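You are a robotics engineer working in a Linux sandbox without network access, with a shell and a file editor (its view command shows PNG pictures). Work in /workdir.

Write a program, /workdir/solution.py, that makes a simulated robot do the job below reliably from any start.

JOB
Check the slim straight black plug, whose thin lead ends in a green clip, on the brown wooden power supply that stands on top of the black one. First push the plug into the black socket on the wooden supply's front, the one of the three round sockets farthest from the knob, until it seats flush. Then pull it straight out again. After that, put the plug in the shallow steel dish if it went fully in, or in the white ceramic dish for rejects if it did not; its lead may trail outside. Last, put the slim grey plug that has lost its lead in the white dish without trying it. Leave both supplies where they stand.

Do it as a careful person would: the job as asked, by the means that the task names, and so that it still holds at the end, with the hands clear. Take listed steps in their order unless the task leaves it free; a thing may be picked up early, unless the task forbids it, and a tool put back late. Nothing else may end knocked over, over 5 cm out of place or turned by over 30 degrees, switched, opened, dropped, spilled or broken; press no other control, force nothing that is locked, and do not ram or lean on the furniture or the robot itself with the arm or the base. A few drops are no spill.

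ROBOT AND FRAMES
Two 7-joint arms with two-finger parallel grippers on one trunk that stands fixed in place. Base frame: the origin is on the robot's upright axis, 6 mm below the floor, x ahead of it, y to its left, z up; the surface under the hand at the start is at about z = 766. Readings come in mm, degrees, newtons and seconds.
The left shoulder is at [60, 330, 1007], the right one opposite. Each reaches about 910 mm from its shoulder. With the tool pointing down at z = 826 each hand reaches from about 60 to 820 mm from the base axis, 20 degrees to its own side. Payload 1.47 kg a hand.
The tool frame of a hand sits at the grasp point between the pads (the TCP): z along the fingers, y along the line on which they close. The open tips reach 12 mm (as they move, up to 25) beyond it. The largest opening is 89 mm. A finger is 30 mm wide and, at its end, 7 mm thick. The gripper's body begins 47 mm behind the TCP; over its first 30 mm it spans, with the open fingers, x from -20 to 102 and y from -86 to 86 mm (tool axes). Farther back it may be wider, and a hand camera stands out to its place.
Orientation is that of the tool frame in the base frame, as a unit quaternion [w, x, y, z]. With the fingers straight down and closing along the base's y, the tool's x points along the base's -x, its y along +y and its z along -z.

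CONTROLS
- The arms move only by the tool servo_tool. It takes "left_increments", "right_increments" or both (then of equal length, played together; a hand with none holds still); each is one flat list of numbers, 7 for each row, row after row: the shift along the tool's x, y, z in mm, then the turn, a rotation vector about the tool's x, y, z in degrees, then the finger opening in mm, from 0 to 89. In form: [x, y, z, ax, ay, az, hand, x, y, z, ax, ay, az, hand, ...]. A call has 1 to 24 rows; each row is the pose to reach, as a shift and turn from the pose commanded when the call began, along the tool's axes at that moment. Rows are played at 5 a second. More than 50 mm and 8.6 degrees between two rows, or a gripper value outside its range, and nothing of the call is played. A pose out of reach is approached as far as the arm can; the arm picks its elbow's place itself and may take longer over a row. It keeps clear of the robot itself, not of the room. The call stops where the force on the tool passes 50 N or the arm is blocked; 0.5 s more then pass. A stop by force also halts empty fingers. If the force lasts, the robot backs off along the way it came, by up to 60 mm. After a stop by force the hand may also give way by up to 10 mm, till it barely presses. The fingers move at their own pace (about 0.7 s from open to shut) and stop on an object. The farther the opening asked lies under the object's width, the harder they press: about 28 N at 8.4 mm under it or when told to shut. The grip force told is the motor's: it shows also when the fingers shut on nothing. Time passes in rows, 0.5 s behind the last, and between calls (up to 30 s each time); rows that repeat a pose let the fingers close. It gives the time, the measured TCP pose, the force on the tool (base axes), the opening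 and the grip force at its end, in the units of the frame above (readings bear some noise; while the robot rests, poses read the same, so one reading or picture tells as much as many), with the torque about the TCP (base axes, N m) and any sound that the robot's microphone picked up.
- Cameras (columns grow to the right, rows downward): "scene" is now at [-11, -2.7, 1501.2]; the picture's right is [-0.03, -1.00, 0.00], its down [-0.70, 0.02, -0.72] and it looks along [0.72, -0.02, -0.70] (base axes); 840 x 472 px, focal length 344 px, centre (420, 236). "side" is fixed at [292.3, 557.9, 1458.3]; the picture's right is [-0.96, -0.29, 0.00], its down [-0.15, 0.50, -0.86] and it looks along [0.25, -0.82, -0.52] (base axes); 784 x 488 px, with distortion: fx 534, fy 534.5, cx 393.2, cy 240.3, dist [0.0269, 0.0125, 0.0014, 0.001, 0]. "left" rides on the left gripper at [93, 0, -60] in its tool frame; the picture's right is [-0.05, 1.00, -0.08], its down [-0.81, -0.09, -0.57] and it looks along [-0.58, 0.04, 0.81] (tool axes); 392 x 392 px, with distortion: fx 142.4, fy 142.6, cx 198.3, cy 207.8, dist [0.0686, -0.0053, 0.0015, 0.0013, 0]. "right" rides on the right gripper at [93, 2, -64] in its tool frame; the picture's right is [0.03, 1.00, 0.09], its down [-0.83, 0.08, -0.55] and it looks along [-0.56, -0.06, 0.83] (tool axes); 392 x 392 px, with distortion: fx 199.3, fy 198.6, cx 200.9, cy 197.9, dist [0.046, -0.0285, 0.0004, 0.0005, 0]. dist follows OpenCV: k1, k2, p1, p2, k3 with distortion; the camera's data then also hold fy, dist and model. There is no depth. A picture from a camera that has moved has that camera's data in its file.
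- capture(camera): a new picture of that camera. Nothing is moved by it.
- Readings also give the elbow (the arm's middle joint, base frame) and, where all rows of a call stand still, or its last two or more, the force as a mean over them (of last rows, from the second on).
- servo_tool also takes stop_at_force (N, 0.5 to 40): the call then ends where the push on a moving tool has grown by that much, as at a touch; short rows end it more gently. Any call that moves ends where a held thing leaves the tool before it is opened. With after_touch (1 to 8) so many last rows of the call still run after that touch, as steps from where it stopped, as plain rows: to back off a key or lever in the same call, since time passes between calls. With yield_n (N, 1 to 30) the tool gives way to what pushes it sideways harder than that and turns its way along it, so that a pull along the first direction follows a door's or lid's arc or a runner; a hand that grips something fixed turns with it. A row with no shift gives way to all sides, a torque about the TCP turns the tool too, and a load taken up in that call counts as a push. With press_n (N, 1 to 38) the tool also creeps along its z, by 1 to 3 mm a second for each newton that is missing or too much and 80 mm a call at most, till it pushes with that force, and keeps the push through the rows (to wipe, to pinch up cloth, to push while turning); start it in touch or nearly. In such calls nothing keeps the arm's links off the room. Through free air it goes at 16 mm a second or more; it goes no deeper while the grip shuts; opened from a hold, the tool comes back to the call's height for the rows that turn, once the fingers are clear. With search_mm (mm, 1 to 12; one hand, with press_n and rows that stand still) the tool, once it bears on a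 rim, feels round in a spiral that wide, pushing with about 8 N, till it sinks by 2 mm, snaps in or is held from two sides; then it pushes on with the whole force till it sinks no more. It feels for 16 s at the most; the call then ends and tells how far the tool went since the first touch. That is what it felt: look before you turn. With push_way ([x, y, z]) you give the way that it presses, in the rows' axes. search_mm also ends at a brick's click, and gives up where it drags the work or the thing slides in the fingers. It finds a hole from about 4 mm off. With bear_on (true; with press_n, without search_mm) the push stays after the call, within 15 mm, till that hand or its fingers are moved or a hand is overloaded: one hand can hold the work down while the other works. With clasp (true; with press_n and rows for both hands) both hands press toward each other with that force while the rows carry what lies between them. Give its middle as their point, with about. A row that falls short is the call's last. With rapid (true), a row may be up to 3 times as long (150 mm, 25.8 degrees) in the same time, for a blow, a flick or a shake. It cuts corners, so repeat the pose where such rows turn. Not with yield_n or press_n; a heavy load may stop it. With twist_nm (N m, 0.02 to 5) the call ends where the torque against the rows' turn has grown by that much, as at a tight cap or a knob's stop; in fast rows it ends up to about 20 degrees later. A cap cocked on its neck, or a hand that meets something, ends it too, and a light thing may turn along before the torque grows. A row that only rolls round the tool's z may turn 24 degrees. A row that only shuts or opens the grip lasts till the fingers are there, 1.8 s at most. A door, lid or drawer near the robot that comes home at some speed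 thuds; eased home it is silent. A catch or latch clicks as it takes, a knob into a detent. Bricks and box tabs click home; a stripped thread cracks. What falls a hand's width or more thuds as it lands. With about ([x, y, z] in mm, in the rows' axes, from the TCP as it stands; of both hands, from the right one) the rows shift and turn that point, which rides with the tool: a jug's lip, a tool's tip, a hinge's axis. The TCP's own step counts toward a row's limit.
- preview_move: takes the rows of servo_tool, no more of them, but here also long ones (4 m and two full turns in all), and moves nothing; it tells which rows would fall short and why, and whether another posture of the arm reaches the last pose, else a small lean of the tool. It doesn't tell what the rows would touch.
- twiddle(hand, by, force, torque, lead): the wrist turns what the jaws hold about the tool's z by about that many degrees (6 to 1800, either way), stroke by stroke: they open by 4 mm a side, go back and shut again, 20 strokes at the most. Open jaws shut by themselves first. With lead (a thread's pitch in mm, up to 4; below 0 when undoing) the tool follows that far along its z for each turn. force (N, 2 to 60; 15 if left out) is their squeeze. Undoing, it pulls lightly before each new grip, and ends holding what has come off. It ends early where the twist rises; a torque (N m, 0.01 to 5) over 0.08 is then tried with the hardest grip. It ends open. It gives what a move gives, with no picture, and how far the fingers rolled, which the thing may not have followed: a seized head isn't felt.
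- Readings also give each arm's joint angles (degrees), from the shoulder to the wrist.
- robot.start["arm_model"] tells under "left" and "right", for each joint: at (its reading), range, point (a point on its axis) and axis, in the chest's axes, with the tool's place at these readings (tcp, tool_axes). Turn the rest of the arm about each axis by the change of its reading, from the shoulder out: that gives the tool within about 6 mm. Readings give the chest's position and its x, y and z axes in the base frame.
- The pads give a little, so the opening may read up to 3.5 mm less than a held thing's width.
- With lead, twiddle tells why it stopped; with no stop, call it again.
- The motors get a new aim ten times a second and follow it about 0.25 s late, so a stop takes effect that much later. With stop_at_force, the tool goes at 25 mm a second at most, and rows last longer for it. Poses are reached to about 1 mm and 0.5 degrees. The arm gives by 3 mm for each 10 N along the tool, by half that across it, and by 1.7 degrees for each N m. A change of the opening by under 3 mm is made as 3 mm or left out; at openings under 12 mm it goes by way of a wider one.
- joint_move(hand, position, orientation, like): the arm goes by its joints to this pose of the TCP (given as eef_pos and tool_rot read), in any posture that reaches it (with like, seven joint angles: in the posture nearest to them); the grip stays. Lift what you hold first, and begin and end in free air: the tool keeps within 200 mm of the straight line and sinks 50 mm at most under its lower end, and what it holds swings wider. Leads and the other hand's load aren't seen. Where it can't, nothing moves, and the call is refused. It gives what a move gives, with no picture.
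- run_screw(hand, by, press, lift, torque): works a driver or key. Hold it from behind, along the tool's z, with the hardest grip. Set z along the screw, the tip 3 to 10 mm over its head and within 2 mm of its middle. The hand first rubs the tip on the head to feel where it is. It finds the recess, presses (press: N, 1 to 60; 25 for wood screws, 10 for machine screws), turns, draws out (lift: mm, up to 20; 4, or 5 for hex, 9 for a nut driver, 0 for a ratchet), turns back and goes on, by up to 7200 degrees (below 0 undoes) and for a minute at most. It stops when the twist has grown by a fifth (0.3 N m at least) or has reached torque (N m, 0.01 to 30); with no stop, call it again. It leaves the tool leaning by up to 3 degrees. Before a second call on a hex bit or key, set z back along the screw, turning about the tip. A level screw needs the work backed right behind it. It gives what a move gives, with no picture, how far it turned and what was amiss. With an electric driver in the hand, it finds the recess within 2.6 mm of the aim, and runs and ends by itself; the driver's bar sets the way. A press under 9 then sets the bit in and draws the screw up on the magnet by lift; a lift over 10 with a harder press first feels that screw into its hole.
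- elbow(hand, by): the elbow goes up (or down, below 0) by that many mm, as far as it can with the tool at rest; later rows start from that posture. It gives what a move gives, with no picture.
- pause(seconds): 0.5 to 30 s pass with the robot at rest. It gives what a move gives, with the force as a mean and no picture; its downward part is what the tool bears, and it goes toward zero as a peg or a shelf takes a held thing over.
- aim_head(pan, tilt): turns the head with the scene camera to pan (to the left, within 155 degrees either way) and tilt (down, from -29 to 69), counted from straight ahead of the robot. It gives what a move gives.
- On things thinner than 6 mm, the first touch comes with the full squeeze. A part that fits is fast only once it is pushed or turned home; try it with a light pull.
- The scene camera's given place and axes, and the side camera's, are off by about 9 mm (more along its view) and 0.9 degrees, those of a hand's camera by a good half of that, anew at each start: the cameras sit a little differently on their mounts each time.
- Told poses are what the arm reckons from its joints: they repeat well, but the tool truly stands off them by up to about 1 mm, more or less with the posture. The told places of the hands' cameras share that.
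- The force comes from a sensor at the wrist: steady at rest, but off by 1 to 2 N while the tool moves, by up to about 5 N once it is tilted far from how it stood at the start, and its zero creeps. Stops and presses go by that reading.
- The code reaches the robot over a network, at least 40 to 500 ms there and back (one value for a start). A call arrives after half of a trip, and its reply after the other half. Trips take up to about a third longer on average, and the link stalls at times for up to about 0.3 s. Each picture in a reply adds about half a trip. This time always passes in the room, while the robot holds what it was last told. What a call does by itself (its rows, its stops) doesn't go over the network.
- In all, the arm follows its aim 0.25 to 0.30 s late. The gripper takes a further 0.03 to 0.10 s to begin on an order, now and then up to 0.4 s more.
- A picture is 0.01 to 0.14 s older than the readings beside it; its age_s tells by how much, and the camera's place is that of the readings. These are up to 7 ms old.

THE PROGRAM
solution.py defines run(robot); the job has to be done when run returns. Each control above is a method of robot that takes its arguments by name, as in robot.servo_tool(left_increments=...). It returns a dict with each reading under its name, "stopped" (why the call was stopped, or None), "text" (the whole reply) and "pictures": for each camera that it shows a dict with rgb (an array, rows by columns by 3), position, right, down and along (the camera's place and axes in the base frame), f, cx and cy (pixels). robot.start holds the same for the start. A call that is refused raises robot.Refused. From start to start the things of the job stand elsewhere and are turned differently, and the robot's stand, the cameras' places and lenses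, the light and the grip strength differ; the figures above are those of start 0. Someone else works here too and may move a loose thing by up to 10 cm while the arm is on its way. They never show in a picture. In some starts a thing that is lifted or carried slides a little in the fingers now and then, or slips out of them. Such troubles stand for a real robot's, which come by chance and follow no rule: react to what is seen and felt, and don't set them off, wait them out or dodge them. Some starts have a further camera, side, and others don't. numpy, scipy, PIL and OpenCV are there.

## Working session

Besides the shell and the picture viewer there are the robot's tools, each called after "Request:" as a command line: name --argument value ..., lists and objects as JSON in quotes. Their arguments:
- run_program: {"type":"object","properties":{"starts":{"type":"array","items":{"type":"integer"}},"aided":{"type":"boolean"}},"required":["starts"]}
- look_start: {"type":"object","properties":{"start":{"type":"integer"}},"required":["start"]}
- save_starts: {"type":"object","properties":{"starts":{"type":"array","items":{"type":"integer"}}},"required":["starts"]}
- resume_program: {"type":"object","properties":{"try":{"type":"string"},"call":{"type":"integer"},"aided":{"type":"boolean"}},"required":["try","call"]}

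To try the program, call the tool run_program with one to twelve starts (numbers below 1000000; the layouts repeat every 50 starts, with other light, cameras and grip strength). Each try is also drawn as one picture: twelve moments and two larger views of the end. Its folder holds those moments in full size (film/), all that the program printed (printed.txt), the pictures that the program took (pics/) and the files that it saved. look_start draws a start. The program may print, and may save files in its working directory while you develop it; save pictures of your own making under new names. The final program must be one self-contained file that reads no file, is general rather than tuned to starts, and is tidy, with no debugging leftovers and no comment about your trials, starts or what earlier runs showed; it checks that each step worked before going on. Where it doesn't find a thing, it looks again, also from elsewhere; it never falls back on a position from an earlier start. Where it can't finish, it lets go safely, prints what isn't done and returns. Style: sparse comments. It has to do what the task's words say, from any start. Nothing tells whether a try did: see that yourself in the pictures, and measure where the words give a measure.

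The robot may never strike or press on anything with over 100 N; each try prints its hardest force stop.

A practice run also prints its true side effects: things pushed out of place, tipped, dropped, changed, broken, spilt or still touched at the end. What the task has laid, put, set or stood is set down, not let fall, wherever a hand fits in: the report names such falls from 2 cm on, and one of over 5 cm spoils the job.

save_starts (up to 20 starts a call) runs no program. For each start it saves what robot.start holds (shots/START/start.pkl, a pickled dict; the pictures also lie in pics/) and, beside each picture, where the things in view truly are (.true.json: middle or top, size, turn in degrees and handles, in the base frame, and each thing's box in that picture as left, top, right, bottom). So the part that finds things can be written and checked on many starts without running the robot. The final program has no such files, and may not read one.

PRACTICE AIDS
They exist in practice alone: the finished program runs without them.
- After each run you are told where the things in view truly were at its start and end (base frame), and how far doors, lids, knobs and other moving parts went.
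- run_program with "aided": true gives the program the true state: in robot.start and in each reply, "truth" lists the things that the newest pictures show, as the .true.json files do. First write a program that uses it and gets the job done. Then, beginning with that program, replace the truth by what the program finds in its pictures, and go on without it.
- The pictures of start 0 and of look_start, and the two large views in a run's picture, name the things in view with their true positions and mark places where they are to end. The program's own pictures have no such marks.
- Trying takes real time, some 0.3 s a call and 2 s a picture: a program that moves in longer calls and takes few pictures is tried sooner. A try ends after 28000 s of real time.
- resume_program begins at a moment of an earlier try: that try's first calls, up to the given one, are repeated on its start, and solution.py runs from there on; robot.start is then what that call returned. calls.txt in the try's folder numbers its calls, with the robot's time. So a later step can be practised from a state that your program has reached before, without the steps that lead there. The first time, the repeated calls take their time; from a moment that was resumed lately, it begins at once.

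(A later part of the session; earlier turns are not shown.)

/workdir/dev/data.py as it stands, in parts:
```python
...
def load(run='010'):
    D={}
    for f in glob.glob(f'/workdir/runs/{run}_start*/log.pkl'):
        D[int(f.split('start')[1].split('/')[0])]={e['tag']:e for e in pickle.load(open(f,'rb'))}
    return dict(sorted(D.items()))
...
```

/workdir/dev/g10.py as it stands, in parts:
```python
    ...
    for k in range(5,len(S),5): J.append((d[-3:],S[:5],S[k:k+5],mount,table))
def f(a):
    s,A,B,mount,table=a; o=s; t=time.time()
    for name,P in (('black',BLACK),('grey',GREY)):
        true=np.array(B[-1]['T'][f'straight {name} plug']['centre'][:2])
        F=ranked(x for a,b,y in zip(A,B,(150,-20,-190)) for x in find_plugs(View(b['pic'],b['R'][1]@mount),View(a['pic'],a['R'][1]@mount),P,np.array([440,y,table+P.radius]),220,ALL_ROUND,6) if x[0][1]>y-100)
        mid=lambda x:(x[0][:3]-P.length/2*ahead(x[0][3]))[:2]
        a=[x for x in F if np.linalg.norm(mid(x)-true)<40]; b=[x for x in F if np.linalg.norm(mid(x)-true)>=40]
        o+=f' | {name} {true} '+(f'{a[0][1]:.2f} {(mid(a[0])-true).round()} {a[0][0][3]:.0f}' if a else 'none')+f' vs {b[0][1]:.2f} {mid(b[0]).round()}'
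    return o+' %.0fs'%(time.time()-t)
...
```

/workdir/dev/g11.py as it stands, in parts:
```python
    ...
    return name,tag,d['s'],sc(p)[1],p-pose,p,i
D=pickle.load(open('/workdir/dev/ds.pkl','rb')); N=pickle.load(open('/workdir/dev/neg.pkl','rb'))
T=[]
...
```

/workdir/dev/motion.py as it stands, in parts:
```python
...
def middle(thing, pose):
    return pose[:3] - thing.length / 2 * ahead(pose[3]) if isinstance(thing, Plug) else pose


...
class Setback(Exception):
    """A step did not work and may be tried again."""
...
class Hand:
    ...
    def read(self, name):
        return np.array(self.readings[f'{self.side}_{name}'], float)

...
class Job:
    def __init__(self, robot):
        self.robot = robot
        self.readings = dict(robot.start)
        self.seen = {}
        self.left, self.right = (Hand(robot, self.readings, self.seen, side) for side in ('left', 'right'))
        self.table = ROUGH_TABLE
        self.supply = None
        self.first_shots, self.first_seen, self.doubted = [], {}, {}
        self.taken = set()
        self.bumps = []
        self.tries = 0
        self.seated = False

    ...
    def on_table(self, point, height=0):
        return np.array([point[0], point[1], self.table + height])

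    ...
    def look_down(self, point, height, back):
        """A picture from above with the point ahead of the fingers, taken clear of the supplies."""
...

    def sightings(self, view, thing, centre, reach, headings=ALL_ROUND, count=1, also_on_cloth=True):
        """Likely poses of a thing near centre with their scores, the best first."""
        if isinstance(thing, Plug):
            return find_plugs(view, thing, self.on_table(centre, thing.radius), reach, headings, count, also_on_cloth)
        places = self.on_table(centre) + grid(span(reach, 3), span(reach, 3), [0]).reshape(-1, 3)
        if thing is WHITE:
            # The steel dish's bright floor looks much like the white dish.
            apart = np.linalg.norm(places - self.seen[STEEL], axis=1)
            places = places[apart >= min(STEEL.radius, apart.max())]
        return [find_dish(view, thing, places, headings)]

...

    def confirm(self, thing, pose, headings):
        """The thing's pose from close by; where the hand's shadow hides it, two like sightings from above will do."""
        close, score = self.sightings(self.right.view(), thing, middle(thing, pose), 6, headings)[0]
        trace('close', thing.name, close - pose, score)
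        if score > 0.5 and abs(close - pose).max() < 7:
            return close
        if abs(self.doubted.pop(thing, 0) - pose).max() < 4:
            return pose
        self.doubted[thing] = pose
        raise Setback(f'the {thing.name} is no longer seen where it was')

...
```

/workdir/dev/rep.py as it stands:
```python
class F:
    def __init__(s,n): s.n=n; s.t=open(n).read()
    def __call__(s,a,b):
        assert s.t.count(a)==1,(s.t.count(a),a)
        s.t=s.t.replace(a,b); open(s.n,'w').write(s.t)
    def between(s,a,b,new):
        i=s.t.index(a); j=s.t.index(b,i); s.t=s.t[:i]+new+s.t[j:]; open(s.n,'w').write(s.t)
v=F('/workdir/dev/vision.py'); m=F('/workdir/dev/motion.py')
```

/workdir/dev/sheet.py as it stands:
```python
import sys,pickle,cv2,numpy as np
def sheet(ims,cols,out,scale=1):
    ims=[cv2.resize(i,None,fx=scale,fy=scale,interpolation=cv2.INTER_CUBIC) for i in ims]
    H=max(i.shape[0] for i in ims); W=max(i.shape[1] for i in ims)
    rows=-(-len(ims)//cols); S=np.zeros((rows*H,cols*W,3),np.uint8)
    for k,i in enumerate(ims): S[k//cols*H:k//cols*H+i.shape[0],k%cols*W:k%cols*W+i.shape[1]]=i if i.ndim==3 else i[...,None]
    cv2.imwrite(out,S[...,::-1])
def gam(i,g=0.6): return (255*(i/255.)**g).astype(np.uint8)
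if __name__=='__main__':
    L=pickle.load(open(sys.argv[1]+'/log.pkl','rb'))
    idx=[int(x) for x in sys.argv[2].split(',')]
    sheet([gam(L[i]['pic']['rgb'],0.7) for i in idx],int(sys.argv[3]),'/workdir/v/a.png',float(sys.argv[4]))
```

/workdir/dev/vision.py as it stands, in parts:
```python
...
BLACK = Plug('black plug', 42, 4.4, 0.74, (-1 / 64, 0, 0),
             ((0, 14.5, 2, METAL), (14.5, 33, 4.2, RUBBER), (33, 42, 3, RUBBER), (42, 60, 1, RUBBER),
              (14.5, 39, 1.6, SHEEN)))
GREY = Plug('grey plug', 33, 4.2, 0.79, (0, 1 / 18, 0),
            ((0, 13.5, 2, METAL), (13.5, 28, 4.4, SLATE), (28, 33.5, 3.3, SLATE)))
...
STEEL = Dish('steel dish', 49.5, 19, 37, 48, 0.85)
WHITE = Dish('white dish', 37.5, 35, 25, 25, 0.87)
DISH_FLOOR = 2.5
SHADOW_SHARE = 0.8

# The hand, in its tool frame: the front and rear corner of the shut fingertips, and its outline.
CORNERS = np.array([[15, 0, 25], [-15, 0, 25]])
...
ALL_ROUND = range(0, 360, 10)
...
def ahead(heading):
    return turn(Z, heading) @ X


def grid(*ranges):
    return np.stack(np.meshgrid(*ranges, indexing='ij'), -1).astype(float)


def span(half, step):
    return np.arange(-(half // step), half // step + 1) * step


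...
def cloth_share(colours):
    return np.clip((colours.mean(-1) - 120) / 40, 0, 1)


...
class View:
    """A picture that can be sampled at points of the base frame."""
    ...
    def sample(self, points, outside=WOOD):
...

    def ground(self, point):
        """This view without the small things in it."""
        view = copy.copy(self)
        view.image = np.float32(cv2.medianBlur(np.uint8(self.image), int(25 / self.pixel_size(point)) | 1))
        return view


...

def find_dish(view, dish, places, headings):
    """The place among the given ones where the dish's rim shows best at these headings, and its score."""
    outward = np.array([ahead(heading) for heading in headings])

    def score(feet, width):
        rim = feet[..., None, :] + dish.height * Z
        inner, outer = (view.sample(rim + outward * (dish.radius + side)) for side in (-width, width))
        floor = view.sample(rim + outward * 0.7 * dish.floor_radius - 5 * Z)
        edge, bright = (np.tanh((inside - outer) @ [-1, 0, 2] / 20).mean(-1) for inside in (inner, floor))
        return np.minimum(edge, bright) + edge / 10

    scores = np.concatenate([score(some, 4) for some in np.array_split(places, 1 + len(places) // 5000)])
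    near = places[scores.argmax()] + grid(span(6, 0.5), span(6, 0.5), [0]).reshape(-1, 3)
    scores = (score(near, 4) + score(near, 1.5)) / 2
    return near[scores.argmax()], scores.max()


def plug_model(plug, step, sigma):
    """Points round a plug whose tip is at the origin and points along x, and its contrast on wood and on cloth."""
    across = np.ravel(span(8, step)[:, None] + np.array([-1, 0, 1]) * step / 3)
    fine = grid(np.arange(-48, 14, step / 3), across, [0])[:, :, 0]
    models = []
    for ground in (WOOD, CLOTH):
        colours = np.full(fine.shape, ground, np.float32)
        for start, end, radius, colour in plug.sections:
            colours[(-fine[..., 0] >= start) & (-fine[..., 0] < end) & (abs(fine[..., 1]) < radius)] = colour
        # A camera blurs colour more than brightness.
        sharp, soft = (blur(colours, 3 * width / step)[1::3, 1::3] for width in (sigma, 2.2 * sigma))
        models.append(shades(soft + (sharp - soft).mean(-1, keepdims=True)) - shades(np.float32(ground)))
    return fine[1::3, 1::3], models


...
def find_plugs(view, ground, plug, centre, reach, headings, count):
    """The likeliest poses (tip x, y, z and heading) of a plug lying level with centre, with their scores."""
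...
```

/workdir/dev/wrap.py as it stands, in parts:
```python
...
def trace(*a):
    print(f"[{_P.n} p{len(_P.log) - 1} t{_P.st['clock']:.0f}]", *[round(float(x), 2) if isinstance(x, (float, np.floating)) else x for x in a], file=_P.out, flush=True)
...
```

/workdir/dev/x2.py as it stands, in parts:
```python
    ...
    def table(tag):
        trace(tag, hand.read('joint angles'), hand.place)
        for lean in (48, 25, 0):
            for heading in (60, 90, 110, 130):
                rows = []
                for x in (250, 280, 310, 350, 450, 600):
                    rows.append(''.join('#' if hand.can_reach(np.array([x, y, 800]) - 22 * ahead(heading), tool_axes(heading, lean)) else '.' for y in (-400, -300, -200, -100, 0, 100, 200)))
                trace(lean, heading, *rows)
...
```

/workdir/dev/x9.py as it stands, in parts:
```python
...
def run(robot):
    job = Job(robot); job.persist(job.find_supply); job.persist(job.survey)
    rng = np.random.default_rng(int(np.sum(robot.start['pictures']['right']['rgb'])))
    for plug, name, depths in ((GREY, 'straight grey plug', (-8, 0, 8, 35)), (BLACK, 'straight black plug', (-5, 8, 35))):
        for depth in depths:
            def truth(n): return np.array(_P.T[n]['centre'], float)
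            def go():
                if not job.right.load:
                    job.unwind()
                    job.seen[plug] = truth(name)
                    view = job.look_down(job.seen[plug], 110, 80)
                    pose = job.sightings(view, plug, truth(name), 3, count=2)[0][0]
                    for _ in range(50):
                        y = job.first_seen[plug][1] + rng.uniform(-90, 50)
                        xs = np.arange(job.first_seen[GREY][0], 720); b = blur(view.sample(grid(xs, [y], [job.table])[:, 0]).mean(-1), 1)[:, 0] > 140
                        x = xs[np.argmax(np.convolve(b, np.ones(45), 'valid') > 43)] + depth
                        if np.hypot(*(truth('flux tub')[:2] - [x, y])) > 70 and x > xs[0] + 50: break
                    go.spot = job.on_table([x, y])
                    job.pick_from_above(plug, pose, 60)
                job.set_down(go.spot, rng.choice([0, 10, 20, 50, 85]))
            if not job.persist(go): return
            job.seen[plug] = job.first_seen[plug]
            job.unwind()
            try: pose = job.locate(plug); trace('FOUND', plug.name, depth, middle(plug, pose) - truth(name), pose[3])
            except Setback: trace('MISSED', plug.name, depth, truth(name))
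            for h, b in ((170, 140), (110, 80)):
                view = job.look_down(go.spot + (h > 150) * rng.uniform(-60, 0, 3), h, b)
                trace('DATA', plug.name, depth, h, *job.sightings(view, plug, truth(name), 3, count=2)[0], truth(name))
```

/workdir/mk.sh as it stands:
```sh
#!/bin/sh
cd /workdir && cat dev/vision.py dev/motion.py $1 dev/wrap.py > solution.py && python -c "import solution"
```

```bash
cd /workdir/dev && python - <<'EOF'
from rep import *
v("    def ground(self, point):", '''    def cut_below(self, point):
        _, down, depth = (point - self.eye) @ self.axes
        self.image = self.image[:int(self.centre[1] + self.focal[1] * down / depth)]

    def ground(self, point):''')
EOF
cd /workdir; python - <<'EOF'
t=open('/workdir/dev/g10.py').read()
t=t.replace("View(b['pic'],b['R'][1]@mount),View(a['pic'],a['R'][1]@mount)","W(b,mount),W(a,mount)").replace(" if x[0][1]>y-100","")
t=t.replace("def f(a):","def W(e,mount):\n    v=View(e['pic'],e['R'][1]@mount); v.cut_below(e['R'][0]+e['R'][1]@[18,0,28]); return v\ndef f(a):")
open('/workdir/dev/g10.py','w').write(t)
EOF
for q in 0.3 0.75; do OMP_NUM_THREADS=1 python dev/g10.py $q; done
```

```text
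201 | black [497. -40.] 0.44 [-2.  6.] 81 vs 0.51 [ 246. -113.] | grey [446.  43.] none vs 0.50 [241.   8.] 26s
201 | black [497. -40.] 0.49 [ 0. 31.] 272 vs 0.59 [555.  72.] | grey [553.  64.] 0.77 [2. 5.] 81 vs 0.50 [241.  16.] 27s
201 | black [549. -90.] 0.86 [1. 3.] 3 vs 0.78 [579.  89.] | grey [588.  88.] 0.88 [2. 6.] 4 vs 0.50 [553. -87.] 28s
201 | black [562. -97.] 0.91 [-0.  4.] 50 vs 0.82 [579.  91.] | grey [588.  88.] 0.87 [2. 5.] 4 vs 0.44 [564. -91.] 28s
213 | black [498. -69.] none vs 0.63 [545.  27.] | grey [557.  26.] 0.90 [-1.  1.] 0 vs 0.33 [ 714. -155.] 31s
213 | black [ 546. -151.] 0.76 [0. 3.] 50 vs 0.75 [582.  49.] | grey [596.  53.] 0.70 [-1.  1.] 9 vs 0.40 [ 555. -136.] 33s
213 | black [563. -44.] 0.92 [1. 2.] 22 vs 0.75 [582.  49.] | grey [596.  53.] 0.80 [-2.  1.] 16 vs 0.46 [357. -81.] 31s
214 | black [474. -17.] none vs 0.74 [522.  75.] | grey [521.  71.] 0.92 [ 1. -1.] 85 vs 0.39 [513. -44.] 32s
214 | black [474. -17.] none vs 0.64 [525.  79.] | grey [529.  74.] 0.86 [-0. -0.] 79 vs 0.49 [386. 315.] 32s
214 | black [474. -17.] none vs 0.59 [515.  66.] | grey [536.  75.] 0.88 [ 1. -1.] 9 vs 0.44 [514. -44.] 30s
214 | black [527.  30.] 0.80 [ 1. -0.] 12 vs 0.76 [558.  57.] | grey [567.  65.] 0.75 [-1. -2.] 50 vs 0.44 [513. -33.] 31s
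201 | black [497. -40.] 0.41 [-1.  5.] 84 vs 0.51 [247. -53.] | grey [446.  43.] none vs 0.51 [241.   9.] 27s
201 | black [497. -40.] 0.50 [-0.  4.] 87 vs 0.58 [555.  62.] | grey [553.  64.] 0.78 [1. 8.] 79 vs 0.51 [241.  15.] 28s
201 | black [549. -90.] 0.83 [1. 3.] 3 vs 0.74 [579.  89.] | grey [588.  88.] 0.87 [-0.  3.] -0 vs 0.53 [554. -87.] 27s
201 | black [562. -97.] 0.91 [-0.  4.] 50 vs 0.77 [579.  91.] | grey [588.  88.] 0.87 [-0.  3.] -0 vs 0.50 [564. -91.] 28s
213 | black [498. -69.] none vs 0.58 [539.  26.] | grey [557.  26.] 0.89 [-1.  1.] -0 vs 0.36 [241. 141.] 30s
213 | black [ 546. -151.] 0.70 [0. 3.] 50 vs 0.69 [583.  52.] | grey [596.  53.] 0.75 [-1.  1.] 10 vs 0.42 [ 555. -135.] 30s
213 | black [563. -44.] 0.91 [1. 2.] 21 vs 0.69 [583.  52.] | grey [596.  53.] 0.80 [-2.  1.] 9 vs 0.44 [568. -41.] 30s
214 | black [474. -17.] none vs 0.73 [522.  75.] | grey [521.  71.] 0.91 [ 1. -1.] 85 vs 0.40 [386. 317.] 32s
214 | black [474. -17.] none vs 0.66 [525.  79.] | grey [529.  74.] 0.80 [-1. -0.] 79 vs 0.49 [386. 316.] 31s
214 | black [474. -17.] none vs 0.59 [515.  65.] | grey [536.  75.] 0.86 [ 1. -1.] 10 vs 0.42 [513. -38.] 31s
214 | black [527.  30.] 0.77 [ 1. -0.] 12 vs 0.70 [558.  57.] | grey [567.  65.] 0.74 [-1. -2.] 49 vs 0.41 [ 306. -104.] 31s
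```

```bash
cd /workdir; python - <<'EOF'
import sys,pickle,numpy as np
sys.path.insert(0,'/workdir/dev')
from vision import *
from sheet import sheet,gam
D=pickle.load(open('dev/ds.pkl','rb')); ims=[]
for n in ('white','steel'):
    b={}
    for d in D:
        if d['name']==n and (d['s'] not in b or d['sc']<b[d['s']]['sc']): b[d['s']]=d
    u=sorted(b.values(),key=lambda d:d['sc']); print(n,[(d['s'],d['sc']) for d in u[:12]])
    for d in u[:8 if n=='white' else 4]:
        im=gam(d['pic']['rgb'])[40:280,70:330].copy(); cv2.putText(im,'%s %.2f'%(d['s'],d['sc']),(0,12),0,.5,(255,255,0)); ims.append(im)
sheet(ims,4,'v/a.png',1.2)
EOF
grep -h "spot white\|spot steel" runs/034*/trace.txt runs/027*/trace.txt | cut -d']' -f2- | awk '{print}' | grep white | cut -c1-130 | head -30; grep -h "locate white\|locate steel" runs/0[23]*/trace.txt | awk '{print $NF}' | sort -n | uniq -c | tr '\n' ' '
```

```text
white [('203', 0.96), ('202', 0.98), ('62', 0.98), ('102', 0.99), ('210', 1.02), ('101', 1.03), ('116', 1.04), ('201', 1.05), ('63', 1.06), ('113', 1.07), ('66', 1.07), ('61', 1.07)]
steel [('118', 0.99), ('108', 1.02), ('69', 1.02), ('208', 1.05), ('65', 1.05), ('62', 1.05), ('211', 1.06), ('210', 1.06), ('158', 1.06), ('117', 1.06), ('113', 1.06), ('202', 1.07)]
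 spot white dish ([558.0, 32.0], 1.06) ([560.0, 33.0], 1.02) ([590.0, -162.0], 0.57) ([593.0, -258.0], 0.42)
 spot white dish ([630.0, 20.0], 0.56) ([660.0, -171.0], 0.55) ([288.0, 152.0], 0.53) ([288.0, 149.0], 0.45)
 spot white dish ([760.0, -60.0], 0.74)
 spot white dish ([757.0, -56.0], 0.73) ([628.0, 20.0], 0.57) ([660.0, -171.0], 0.55) ([288.0, 152.0], 0.49)
 spot white dish ([403.0, 128.0], 1.08) ([403.0, 130.0], 1.01) ([610.0, -38.0], 0.62) ([284.0, -186.0], 0.58)
 spot white dish ([284.0, 114.0], 0.83) ([636.0, -185.0], 0.63) ([452.0, 168.0], 0.55) ([632.0, -144.0], 0.53)
 spot white dish ([342.0, 101.0], 1.1) ([342.0, 99.0], 1.1) ([650.0, -324.0], 0.6) ([652.0, -300.0], 0.59)
 spot white dish ([267.0, 46.0], 1.1) ([268.0, 43.0], 1.1) ([629.0, -104.0], 0.66) ([546.0, -207.0], 0.4)
 spot white dish ([354.0, 90.0], 1.1) ([354.0, 89.0], 1.1) ([596.0, -78.0], 0.45) ([599.0, -184.0], 0.44)
 spot white dish ([398.0, 8.0], 1.1) ([398.0, 6.0], 1.04) ([399.0, 12.0], 0.93) ([284.0, -177.0], 0.57)
 spot white dish ([318.0, 7.0], 1.0) ([316.0, 7.0], 0.83) ([318.0, 6.0], 0.6) ([277.0, -338.0], 0.44)
 spot white dish ([326.0, 60.0], 1.1) ([329.0, 60.0], 1.1) ([628.0, -152.0], 0.62) ([658.0, -350.0], 0.56)
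 spot white dish ([297.0, 136.0], 0.93) ([654.0, -160.0], 0.81) ([298.0, 136.0], 0.71) ([659.0, -144.0], 0.56)
 spot white dish ([284.0, 188.0], 1.1) ([574.0, 146.0], 0.56) ([561.0, -144.0], 0.49) ([325.0, -233.0], 0.4)
 spot white dish ([594.0, 57.0], 0.88) ([595.0, 57.0], 0.67) ([293.0, -96.0], 0.51) ([288.0, -176.0], 0.46)
 spot white dish ([450.0, 116.0], 1.1) ([448.0, 118.0], 1.07) ([654.0, -206.0], 0.6) ([576.0, -30.0], 0.54)
 spot white dish ([366.0, 149.0], 1.09) ([368.0, 149.0], 1.05) ([557.0, 17.0], 0.53) ([562.0, -190.0], 0.46)
 spot white dish ([331.0, -50.0], 1.1) ([332.0, -51.0], 1.09) ([591.0, 349.0], 0.55) ([286.0, -422.0], 0.49)
 spot white dish ([382.0, 116.0], 1.09) ([381.0, 112.0], 0.67) ([282.0, -416.0], 0.59) ([284.0, -89.0], 0.58)
 spot white dish ([384.0, 30.0], 1.1) ([382.0, 32.0], 0.89) ([618.0, -25.0], 0.58) ([279.0, -201.0], 0.54)
 spot white dish ([294.0, 12.0], 1.1) ([294.0, 14.0], 1.1) ([636.0, -82.0], 0.68) ([414.0, -526.0], 0.38)
 spot white dish ([421.0, -36.0], 1.1) ([421.0, -35.0], 1.07) ([424.0, -36.0], 0.69) ([598.0, -238.0], 0.51)
 spot white dish ([353.0, 92.0], 1.1) ([354.0, 90.0], 1.1) ([594.0, -78.0], 0.47) ([268.0, -335.0], 0.39)
 spot white dish ([398.0, 10.0], 1.1) ([398.0, 8.0], 0.98) ([397.0, 10.0], 0.89) ([286.0, -162.0], 0.6)
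 spot white dish ([318.0, 7.0], 1.01) ([319.0, 8.0], 0.84) ([317.0, 5.0], 0.81) ([280.0, -182.0], 0.49)
 spot white dish ([329.0, 62.0], 1.09) ([330.0, 60.0], 1.08) ([632.0, -150.0], 0.63) ([660.0, -350.0], 0.6)
      1 0.3       2 0.37       1 0.38       3 0.39       2 0.41       1 0.42       1 0.45       1 0.71       1 0.9       1 0.95       2 0.96       3 0.97       3 0.98       4 0.99       3 1.0       2 1.01       7 1.02       6 1.03       4 1.04      10 1.05      13 1.06      23 1.07      31 1.08      70 1.09     277 1.1 
```

View /workdir/v/a.png

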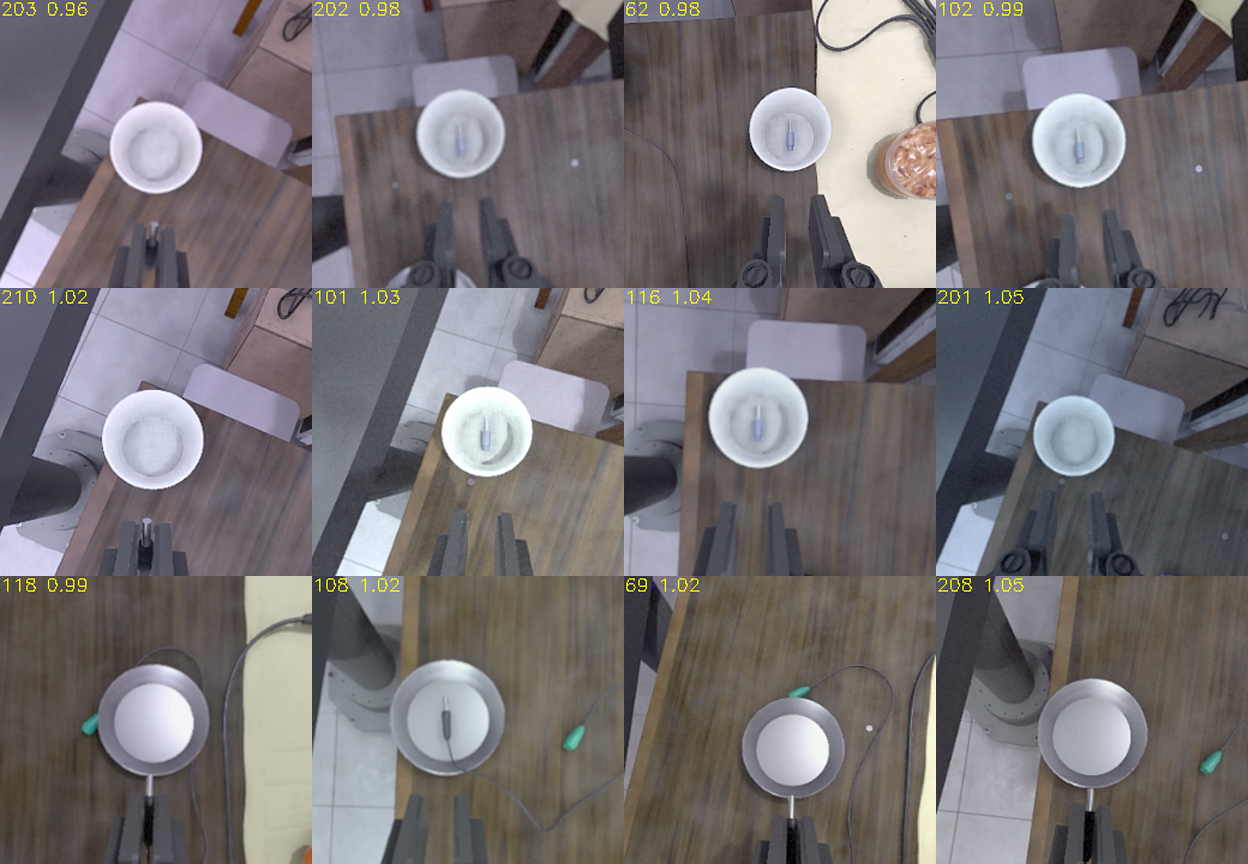

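```bash
cd /workdir/dev && python - <<'EOF'
from rep import *
v("DISH_FLOOR = 2.5\nSHADOW_SHARE = 0.8\n", "DISH_FLOOR = 2.5\n# How much of a change that runs right across a plug is put down to shadow.\nSHADOW_SHARE = 0.8\n")
v.between("def find_dish", "def plug_model", '''def find_dishes(view, dish, places, headings, count):
    """The places among the given ones where the dish's rim shows best at these headings, with their scores."""
    outward = np.array([ahead(heading) for heading in headings])

    def score(feet, width):
        rim = feet[..., None, :] + dish.height * Z
        inner, outer = (view.sample(rim + outward * (dish.radius + side)) for side in (-width, width))
        floor = view.sample(rim + outward * 0.7 * dish.floor_radius - 5 * Z)
        edge, bright = (np.tanh((inside - outer) @ [-1, 0, 2] / 20).mean(-1) for inside in (inner, floor))
        return np.minimum(edge, bright) + edge / 10

    rough = np.concatenate([score(some, 4) for some in np.array_split(places, 1 + len(places) // 5000)])
    found = []
    for _ in range(count):
        peak = places[rough.argmax()]
        near = peak + grid(span(6, 0.5), span(6, 0.5), [0]).reshape(-1, 3)
        scores = (score(near, 4) + score(near, 1.5)) / 2
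        found.append((near[scores.argmax()], scores.max()))
        rough[np.linalg.norm(places - peak, axis=1) < 2 * dish.radius] = -2
    return ranked(found)


''')
m("        self.first_shots, self.first_seen, self.doubted = [], {}, {}\n", """        self.lanes = itertools.cycle([440, 350, 530])
        self.areas, self.first_views = [], []
        self.first_seen, self.doubted = {}, {}
""")
m.between("    def sightings(", "    def confirm(", '''    def sightings(self, view, thing, centre, reach, headings=ALL_ROUND, count=1, ground=None):
        """Likely poses of a thing near centre with their scores, the best first."""
        if isinstance(thing, Plug):
            centre = self.on_table(centre, thing.radius)
            return find_plugs(view, ground or view.ground(centre), thing, centre, reach, headings, count)
        places = self.on_table(centre) + grid(span(reach, 3), span(reach, 3), [0]).reshape(-1, 3)
        if thing is WHITE:
            # The steel dish's bright floor looks much like the white dish.
            apart = np.linalg.norm(places - self.seen[STEEL], axis=1)
            places = places[apart >= min(STEEL.radius, apart.max())]
        return find_dishes(view, thing, places, headings, count)

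    def sweep(self):
        """Pictures of the table from above, without the fingers."""
        views = []
        for centre, _ in self.areas:
            views.append(self.look_down(centre, 190, 130))
            views[-1].cut_below(self.right.place + self.right.axes @ CORNERS[0] * 1.15)
        return views

    def survey(self):
        lane = next(self.lanes)
        self.areas = [([lane, y], 220) for y in (150, -20, -190, -360)] + [(self.supply[:2] - [90, 0], 130)]
        self.first_views = self.sweep()
        for thing in (STEEL, WHITE, GREY, BLACK):
            if thing not in self.first_seen:
                self.first_seen[thing] = middle(thing, self.locate(thing))

    def is_other_plug(self, plug, pose):
        other = self.seen.get(GREY if plug is BLACK else BLACK)
        return other is not None and np.linalg.norm((middle(plug, pose) - other)[:2]) < 20

    def may_deceive(self, view, thing, pose):
        """Whether a seeming plug is the other one, or lies on the cloth among things that look alike."""
        if isinstance(thing, Dish):
            return False
        place = middle(thing, pose)
        return self.is_other_plug(thing, pose) or cloth_share(view.ground(place).sample(place[None]))[0] > 0.5

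    def guesses(self, thing):
        """Where a thing may lie; with a heading where a plug has turned up since the first pictures."""
        views = self.first_views
        if thing in self.first_seen:
            yield self.seen[thing], None
            views = self.sweep()
            if isinstance(thing, Plug):
                for pose, score in ranked(found for view, before, area in zip(views, self.first_views, self.areas)
                                          for found in self.sightings(view, thing, *area, count=4, ground=before)):
                    trace('change', thing.name, pose, score)
                    if score > 0.62 and not self.is_other_plug(thing, pose):
                        yield middle(thing, pose), pose[3]
        tried = []
        for pose, score in ranked(found for view, area in zip(views[:-1], self.areas)
                                  for found in self.sightings(view, thing, *area, count=4)
                                  if not self.may_deceive(view, thing, found[0])):
            place = middle(thing, pose)
            if len(tried) < 6 and all(np.linalg.norm(place - other) > 30 for other in tried):
                trace('spot', thing.name, pose, score)
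                tried.append(place)
                yield place, None

    def locate(self, thing):
        """Look for a thing where it was last seen, then all over the table."""
        for guess, heading in self.guesses(thing):
            view = self.look_down(guess, 110, 80)
            if heading is None:
                found = [(pose, score) for pose, score in self.sightings(view, thing, guess, 45, count=2)
                         if score > thing.score and not self.may_deceive(view, thing, pose)]
            else:
                found = [(pose, score) for pose, score in self.sightings(view, thing, guess, 6, [heading])
                         if score > 0.3]
            trace('locate', thing.name, *(found[0] if found else ['not at', guess]))
            if found:
                self.seen[thing] = middle(thing, found[0][0])
                for dish in {STEEL, WHITE} - {thing}:
                    place, score = self.sightings(view, dish, guess, 150)[0]
                    if score > dish.score:
                        self.seen[dish] = place
                return found[0][0]
        raise Setback(f'the {thing.name} was not found')

''')
EOF
cd /workdir; python - <<'EOF'
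t=open('/workdir/dev/x9.py').read()
t=t.replace("> 70 and x > xs[0] + 50","> 70 and np.hypot(*(job.seen[WHITE][:2] - [x, y])) > 80 and job.supply[0] - 150 > x > xs[0] + 50").replace("rng.uniform(-90, 50)","rng.uniform(-60, 60)").replace("(-8, 0, 8, 35)","(0, 8, 35)")
t=t[:t.index("            for h, b in")]
open('/workdir/dev/x9.py','w').write(t)
EOF
./mk.sh dev/x9.py
```

```text
(no output)
```

Request:
run_program --starts '[201,214,215]' --aided true

```text
start 201: the program ran to its end; ended at 564 s after 282 calls; force stops 0; side effects: none; picture: runs/036_start201/film.png
truly, at the start (base frame, mm): straight black plug middle [497.0, -40.0, 759.0], turned 2.0 degrees; wooden power supply middle [829.0, -72.0, 928.0], turned -88.0 degrees; steel parts dish middle [413.0, -182.0, 764.0], turned 144.0 degrees; straight grey plug middle [446.0, 43.0, 759.0], turned -82.0 degrees; white solvent dish middle [289.0, 146.0, 772.0], turned -94.0 degrees
truly, at the end (base frame, mm): straight black plug middle [589.0, -76.0, 759.0], turned -81.0 degrees; wooden power supply middle [829.0, -72.0, 928.0], turned -88.0 degrees; steel parts dish middle [413.0, -182.0, 764.0], turned 144.0 degrees; straight grey plug middle [584.0, 78.0, 758.0], turned -41.0 degrees; white solvent dish middle [289.0, 146.0, 772.0], turned -94.0 degrees; iron temperature wheel middle [654.0, -131.0, 773.0], turned to 25.0 degrees (shut -125.0, open 125.0); soldering iron middle [714.0, -131.0, 767.0], turned 3.0 degrees; wooden supply knob middle [738.0, -118.0, 915.0], turned to -135.0 degrees (shut -135.0, open 135.0); black meter lead middle [706.0, -194.0, 758.0]; voltage knob middle [738.0, -100.0, 805.0], turned to -135.0 degrees (shut -135.0, open 135.0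); wooden supply switch middle [740.0, -116.0, 943.0], turned to -12.0 degrees (shut -12.0, open 12.0); flux tub middle [570.0, -8.0, 771.0], turned -135.0 degrees; dc supply switch middle [739.0, -100.0, 776.0], turned to -12.0 degrees (shut -12.0, open 12.0); tweezer leaf middle [735.0, -195.0, 763.0], turned to 3.2 degrees (shut 0.0, open 3.0); curved tweezers middle [739.0, -192.0, 760.0], turned 48.0 degrees; angled red plug middle [736.0, -67.0, 768.0], turned -88.0 degrees
truly, parts that move: wooden supply switch turns from -12 (shut) to 12 (open) degrees: -12 at the start, -12 to -12 on the way, -12 at the end; wooden supply knob turns from -135 (shut) to 135 (open) degrees: -135 at the start, -135 to -135 on the way, -135 at the end; iron temperature wheel turns from -125 (shut) to 125 (open) degrees: 25 at the start, 25 to 25 on the way, 25 at the end; voltage knob turns from -135 (shut) to 135 (open) degrees: -135 at the start, -135 to -135 on the way, -135 at the end; dc supply switch turns from -12 (shut) to 12 (open) degrees: -12 at the start, -12 to -12 on the way, -12 at the end; nipper handle turns from 0 (shut) to 30 (open) degrees: 29.8 at the start, 29.8 to 29.8 on the way, 29.8 at the end; tweezer leaf turns from 0 (shut) to 3 (open) degrees: 3.2 at the start, 3.2 to 3.2 on the way, 3.2 at the end
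Setback: the white dish was not found
Setback: the grey plug is no longer seen where it was

start 214: the program ran to its end; ended at 579 s after 278 calls; force stops 0; side effects: none; picture: runs/036_start214/film.png
truly, at the start (base frame, mm): straight black plug middle [474.0, -17.0, 760.0], turned 0.0 degrees; wooden power supply middle [807.0, -64.0, 929.0], turned -93.0 degrees; steel parts dish middle [285.0, -63.0, 765.0], turned 37.0 degrees; straight grey plug middle [404.0, 76.0, 759.0], turned -88.0 degrees; white solvent dish middle [365.0, 147.0, 772.0], turned -96.0 degrees
truly, at the end (base frame, mm): straight black plug middle [619.0, -52.0, 759.0], turned -69.0 degrees; wooden power supply middle [807.0, -64.0, 929.0], turned -93.0 degrees; steel parts dish middle [285.0, -63.0, 765.0], turned 37.0 degrees; straight grey plug middle [565.0, 30.0, 759.0], turned 175.0 degrees; white solvent dish middle [361.0, 150.0, 772.0], turned -96.0 degrees; flux tub middle [544.0, -39.0, 772.0], turned -51.0 degrees; iron temperature wheel middle [627.0, -115.0, 774.0], turned to 25.0 degrees (shut -125.0, open 125.0); soldering iron middle [687.0, -117.0, 767.0], turned 0.0 degrees; thin green-clip lead middle [434.0, -160.0, 756.0]; voltage knob middle [712.0, -87.0, 806.0], turned to -135.0 degrees (shut -135.0, open 135.0); wooden supply knob middle [712.0, -102.0, 916.0], turned to -135.0 degrees (shut -135.0, open 135.0); angled red plug middle [711.0, -54.0, 768.0], turned -90.0 degrees; angled black plug middle [711.0, -24.0, 768.0], turned -90.0 degrees; red supply lead middle [675.0, 43.0, 760.0]; wooden supply switch middle [714.0, -100.0, 944.0], turned to -12.0 degrees (shut -12.0, open 12.0); dc supply switch middle [713.0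, -87.0, 776.0], turned to -12.0 degrees (shut -12.0, open 12.0)
truly, parts that move: wooden supply switch turns from -12 (shut) to 12 (open) degrees: -12 at the start, -12 to -12 on the way, -12 at the end; wooden supply knob turns from -135 (shut) to 135 (open) degrees: -135 at the start, -135 to -135 on the way, -135 at the end; iron temperature wheel turns from -125 (shut) to 125 (open) degrees: 25 at the start, 25 to 25 on the way, 25 at the end; voltage knob turns from -135 (shut) to 135 (open) degrees: -135 at the start, -135 to -135 on the way, -135 at the end; dc supply switch turns from -12 (shut) to 12 (open) degrees: -12 at the start, -12 to -12 on the way, -12 at the end; tweezer leaf turns from 0 (shut) to 3 (open) degrees: 3.2 at the start, 3.2 to 3.2 on the way, 3.2 at the end; nipper handle turns from 0 (shut) to 30 (open) degrees: 29.8 at the start, 29.8 to 29.8 on the way, 29.8 at the end; pump plunger slides from 0 (shut) to 40 (open) mm: -0 at the start, -0 to -0 on the way, -0 at the end
Setback: the grey plug is no longer seen where it was
Setback: something is in the way beside the grey plug
Setback: the grey plug is no longer seen where it was
Setback: the black plug is no longer seen where it was

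start 215: the program ran to its end; ended at 606 s after 258 calls; force stops 0; side effects: none; picture: runs/036_start215/film.png
truly, at the start (base frame, mm): straight black plug middle [536.0, -33.0, 760.0], turned 3.0 degrees; wooden power supply middle [872.0, -62.0, 929.0], turned -90.0 degrees; steel parts dish middle [451.0, -169.0, 765.0], turned -29.0 degrees; straight grey plug middle [462.0, 46.0, 759.0], turned -107.0 degrees; white solvent dish middle [329.0, -50.0, 773.0], turned -25.0 degrees
truly, at the end (base frame, mm): straight black plug middle [626.0, -75.0, 760.0], turned -80.0 degrees; wooden power supply middle [872.0, -62.0, 929.0], turned -90.0 degrees; steel parts dish middle [451.0, -169.0, 765.0], turned -29.0 degrees; straight grey plug middle [624.0, 75.0, 760.0], turned 90.0 degrees; white solvent dish middle [329.0, -50.0, 773.0], turned -25.0 degrees; iron temperature wheel middle [694.0, -123.0, 774.0], turned to 25.0 degrees (shut -125.0, open 125.0); soldering iron middle [755.0, -121.0, 768.0], turned 3.0 degrees; black meter lead middle [747.0, -185.0, 759.0]; wooden supply knob middle [779.0, -105.0, 916.0], turned to -135.0 degrees (shut -135.0, open 135.0); voltage knob middle [778.0, -90.0, 806.0], turned to -135.0 degrees (shut -135.0, open 135.0); wooden supply switch middle [781.0, -103.0, 944.0], turned to -12.0 degrees (shut -12.0, open 12.0); tweezer leaf middle [776.0, -185.0, 764.0], turned to 3.2 degrees (shut 0.0, open 3.0); flux tub middle [604.0, -2.0, 772.0], turned -47.0 degrees; curved tweezers middle [780.0, -183.0, 761.0], turned 49.0 degrees; dc supply switch middle [779.0, -90.0, 777.0], turned to -12.0 degrees (shut -12.0, open 12.0); thin green-clip lead middle [481.0, -197.0, 757.0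]
truly, parts that move: wooden supply switch turns from -12 (shut) to 12 (open) degrees: -12 at the start, -12 to -12 on the way, -12 at the end; wooden supply knob turns from -135 (shut) to 135 (open) degrees: -135 at the start, -135 to -135 on the way, -135 at the end; iron temperature wheel turns from -125 (shut) to 125 (open) degrees: 25 at the start, 25 to 25 on the way, 25 at the end; voltage knob turns from -135 (shut) to 135 (open) degrees: -135 at the start, -135 to -135 on the way, -135 at the end; dc supply switch turns from -12 (shut) to 12 (open) degrees: -12 at the start, -12 to -12 on the way, -12 at the end; nipper handle turns from 0 (shut) to 30 (open) degrees: 29.8 at the start, 29.8 to 29.8 on the way, 29.8 at the end; tweezer leaf turns from 0 (shut) to 3 (open) degrees: 3.2 at the start, 3.2 to 3.2 on the way, 3.2 at the end
Setback: the grey plug is no longer seen where it was
```

```bash
cd /workdir; for s in 201 214 215; do echo == $s; grep "FOUND\|MISSED\|SETBACK\|close \|>>\|spot\|locate\|change\|end cpu" runs/036_start$s/trace.txt | sed 's/ plug//; s/  */ /g' | cut -c1-100; done
```

```text
== 201
[25 p9 t42] spot steel dish [ 413. -179. 754.7] 1.05
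[27 p10 t46] locate steel dish [ 413. -180.5 754.7] 1.1
[27 p10 t46] spot white dish [568. 164.5 754.7] 0.57
[29 p11 t49] locate white dish not at [568. 164.5 754.7]
[29 p11 t49] spot white dish [629. 19.5 754.7] 0.56
[31 p12 t53] locate white dish not at [629. 19.5 754.7]
[31 p12 t53] spot white dish [ 661. -171.5 754.7] 0.56
[33 p13 t55] locate white dish not at [ 661. -171.5 754.7]
[33 p13 t55] spot white dish [605. 114. 754.7] 0.56
[35 p14 t58] locate white dish not at [605. 114. 754.7]
[35 p14 t58] spot white dish [575.5 -77. 754.7] 0.55
[37 p15 t60] locate white dish not at [575.5 -77. 754.7]
[37 p15 t60] spot white dish [566. 358. 754.7] 0.54
[39 p16 t64] locate white dish not at [566. 358. 754.7]
[39 p16 t64] SETBACK the white dish was not found
[50 p21 t79] spot white dish [288. 149. 754.7] 0.73
[52 p22 t83] locate white dish [288.5 147.5 754.7] 1.04
[52 p22 t83] spot grey [463.74 49.69 758.9 7.41] 0.87
[54 p23 t100] locate grey [461.86 47.24 758.9 7.59] 0.91
[54 p23 t100] spot black [496.59 -15.4 759.1 92.42] 0.86
[56 p24 t119] locate black [496.19 -15.91 759.1 91.33] 0.86
[63 p26 t131] close grey [ 0.04 -2.35 0. 0.8 ] 0.88
[81 p29 t160] locate grey not at [445.5 45.06 758.9 ]
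[91 p34 t171] change grey [566.38 92.25 758.9 26.37] 0.86
[93 p35 t190] locate grey [566.48 87.42 758.9 20.91] 0.76
[93 p35 t190] FOUND grey 0 [-0.94 1.53 -0.1 ] 20.91
[100 p37 t202] close grey [-0.08 -3.57 0. -1.89] 0.77
[117 p40 t231] locate grey not at [445.5 45.06 758.9 ]
[127 p45 t242] change grey [564.76 83.65 758.9 84.29] 0.86
[129 p46 t263] locate grey [562.34 86.33 758.9 85.7 ] 0.74
[129 p46 t263] FOUND grey 8 [ 0.1 2.87 -0.1 ] 85.7
[136 p48 t273] close grey [-1.82 -1.18 0. 0.51] 0.32
[136 p48 t273] SETBACK the grey is no longer seen where it was
[145 p50 t285] close grey [-8.62 -0.92 0. 14.17] 0.3
[162 p53 t313] locate grey not at [445.5 45.06 758.9 ]
[172 p58 t325] change grey [596.84 91.16 758.9 50.19] 0.9
[174 p59 t346] locate grey [594.2 92.52 758.9 49.92] 0.83
[174 p59 t346] FOUND grey 35 [-0.43 1.9 0.9 ] 49.92
[181 p61 t355] close black [-0.81 -2.29 0. -0.59] 0.71
[198 p64 t383] locate black not at [496.68 -36.9 759.1 ]
[208 p69 t396] change black [570.66 -70.72 759.1 12.27] 0.83
[210 p70 t417] locate black [568.44 -71.78 759.1 11.27] 0.67
[210 p70 t417] FOUND black -5 [-0.16 2.11 0.1 ] 11.27
[217 p72 t429] close black [-1.73 -3.27 0. -1.12] 0.63
[234 p75 t458] locate black not at [496.68 -36.9 759.1 ]
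[244 p80 t471] change black [587.33 -91.22 759.1 1.79] 0.88
[246 p81 t491] locate black [583.33 -94.21 759.1 -0.4 ] 0.74
[246 p81 t491] FOUND black 8 [-0.67 1.93 0.1 ] -0.4
[253 p83 t502] close black [ 0.12 -2.94 0. -0.28] 0.51
[270 p86 t529] locate black not at [496.68 -36.9 759.1 ]
[280 p91 t543] change black [612.03 -68.9 759.1 9.66] 0.9
[282 p92 t564] locate black [609.27 -69.95 759.1 9.59] 0.84
[282 p92 t564] FOUND black 35 [-0.44 2.55 0.1 ] 9.59
[282 p92 t564] end cpu 161.66
== 214
[25 p9 t44] spot steel dish [286.5 -67.5 754.48] 1.1
[27 p10 t48] locate steel dish [284.5 -64.5 754.48] 1.1
[27 p10 t48] spot white dish [365.5 145. 754.48] 1.1
[29 p11 t51] locate white dish [365. 146. 754.48] 1.1
[29 p11 t51] spot grey [421.11 75.04 758.68 1.45] 0.94
[31 p12 t70] locate grey [420.52 76.23 758.68 1.97] 0.92
[31 p12 t70] spot black [474.16 3.47 758.88 89.56] 0.88
[33 p13 t91] locate black [473.85 3.3 758.88 89.28] 0.86
[40 p15 t104] close grey [-4.56 -6. 0. 1.17] 0.22
[40 p15 t104] SETBACK the grey is no longer seen where it was
[49 p17 t120] close grey [-2.06 0.09 0. -0.09] 0.87
[66 p20 t148] locate grey [421.69 108.65 758.68 20.2 ] 0.91
[66 p20 t148] FOUND grey 0 [ 0.2 -1.05 -0.32] 20.2
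[73 p22 t160] close grey [-0.75 -0.27 0. -0.48] 0.9
[75 p22 t163] SETBACK something is in the way beside the grey
[85 p24 t177] close grey [-0.91 -0.44 0. -0.73] 0.89
[102 p27 t206] locate grey not at [404.03 75.66 758.68]
[112 p32 t220] change grey [540.6 48.8 758.68 79.39] 0.78
[114 p33 t244] locate grey [541.41 50.55 758.68 83.07] 0.58
[114 p33 t244] FOUND grey 8 [ 1.42 0.17 -0.32] 83.07
[122 p35 t257] close grey [-9.43 7.6 0. 17.36] 0.4
[122 p35 t257] SETBACK the grey is no longer seen where it was
[131 p37 t272] close grey [-1.79 -2.13 0. 1.06] 0.34
[148 p40 t300] locate grey not at [404.03 75.66 758.68]
[158 p45 t313] change grey [565.75 45.82 758.68 83.42] 0.73
[160 p46 t336] locate grey [567.13 45.84 758.68 82.37] 0.81
[160 p46 t336] FOUND grey 35 [-0.07 -0.51 -0.32] 82.37
[167 p48 t346] close black [-0.07 -1.03 0. -0.61] 0.67
[184 p51 t376] locate black not at [473.59 -17.7 758.88]
[194 p56 t389] change black [529.7 56.48 758.88 73.9 ] 0.77
[196 p57 t412] locate black [529.4 55.62 758.88 74.54] 0.64
[196 p57 t412] FOUND black -5 [-0.19 -0.62 -0.12] 74.54
[204 p59 t425] close black [-0.57 -0.81 0. -0.89] 0.62
[221 p62 t454] locate black not at [473.59 -17.7 758.88]
[231 p67 t467] change black [552.11 48.74 758.88 51.75] 0.88
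[233 p68 t492] locate black [554.14 48.96 758.88 50.25] 0.66
[233 p68 t492] FOUND black 8 [ 0.71 -0.19 -1.12] 50.25
[240 p70 t503] close black [-0.28 -0.18 0. 0.16] 0.47
[240 p70 t503] SETBACK the black is no longer seen where it was
[249 p72 t516] close black [-0.66 -0.05 0. 0.36] 0.47
[266 p75 t544] locate black not at [473.59 -17.7 758.88]
[276 p80 t557] change black [638.34 -45.51 758.88 19.23] 0.92
[278 p81 t579] locate black [638.75 -45.46 758.88 19.91] 0.91
[278 p81 t579] FOUND black 35 [ 0. -0.62 -0.12] 19.91
[278 p81 t579] end cpu 170.28
== 215
[25 p9 t46] spot steel dish [ 453. -168.5 756.16] 1.09
[27 p10 t50] locate steel dish [ 451.5 -168.5 756.16] 1.1
[27 p10 t50] spot white dish [330.5 -49. 756.16] 1.1
[29 p11 t54] locate white dish [329.5 -49.5 756.16] 1.1
[29 p11 t54] spot grey [478.41 43. 760.36 343.04] 0.92
[31 p12 t71] locate grey [477.84 42.33 760.36 341.71] 0.92
[31 p12 t71] spot black [536.15 -10.84 760.56 92.27] 0.9
[33 p13 t90] locate black [535.28 -10.11 760.56 92.28] 0.91
[40 p15 t105] close grey [3.04 2.57 0. 8.63] 0.14
[40 p15 t105] SETBACK the grey is no longer seen where it was
[49 p17 t123] close grey [-0.4 -0.77 0. 0.7 ] 0.75
[66 p20 t157] locate grey not at [462.18 47.5 760.36]
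[76 p25 t173] change grey [597.13 83.56 760.36 50.4 ] 0.83
[78 p26 t194] locate grey [596.53 83.07 760.36 49.15] 0.71
[78 p26 t194] FOUND grey 0 [-0.27 0.59 1.36] 49.15
[85 p28 t206] close grey [-1.13 -0.79 0. 1.73] 0.75
[102 p31 t240] locate grey not at [462.18 47.5 760.36]
[112 p36 t254] change grey [615.02 90.86 760.36 20.15] 0.84
[114 p37 t274] locate grey [613.94 89.56 760.36 17.21] 0.8
[114 p37 t274] FOUND grey 8 [0.18 0.67 1.36] 17.21
[121 p39 t288] close grey [-1.23 -0.96 0. 0.97] 0.65
[138 p42 t321] locate grey not at [462.18 47.5 760.36]
[148 p47 t336] change grey [641.15 76.62 760.36 0.33] 0.9
[150 p48 t356] locate grey [640.59 76.63 760.36 0.18] 0.91
[150 p48 t356] FOUND grey 35 [0.09 1.58 0.36] 0.18
[157 p50 t368] close black [-0.96 -1.11 0. 0.81] 0.62
[174 p53 t402] locate black not at [536.11 -31.1 760.56]
[184 p58 t417] change black [610.31 -67.82 760.56 20.88] 0.83
[186 p59 t438] locate black [608.77 -67.96 760.56 20.91] 0.73
[186 p59 t438] FOUND black -5 [0.16 1.54 0.56] 20.91
[193 p61 t450] close black [-0.67 -0.99 0. 0.7 ] 0.59
[210 p64 t484] locate black not at [536.11 -31.1 760.56]
[220 p69 t501] change black [625.57 -80.61 760.56 1. ] 0.9
[222 p70 t523] locate black [623.92 -80.6 760.56 0.81] 0.73
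[222 p70 t523] FOUND black 8 [0.92 1.1 0.56] 0.81
[229 p72 t537] close black [ 1.94 -0.78 0. -0.23] 0.52
[246 p75 t570] locate black not at [536.11 -31.1 760.56]
[256 p80 t584] change black [649.25 -69.45 760.56 10.02] 0.93
[258 p81 t605] locate black [647.38 -69.67 760.56 10.29] 0.92
[258 p81 t605] FOUND black 35 [0.72 1.58 0.56] 10.29
[258 p81 t605] end cpu 159.0
```

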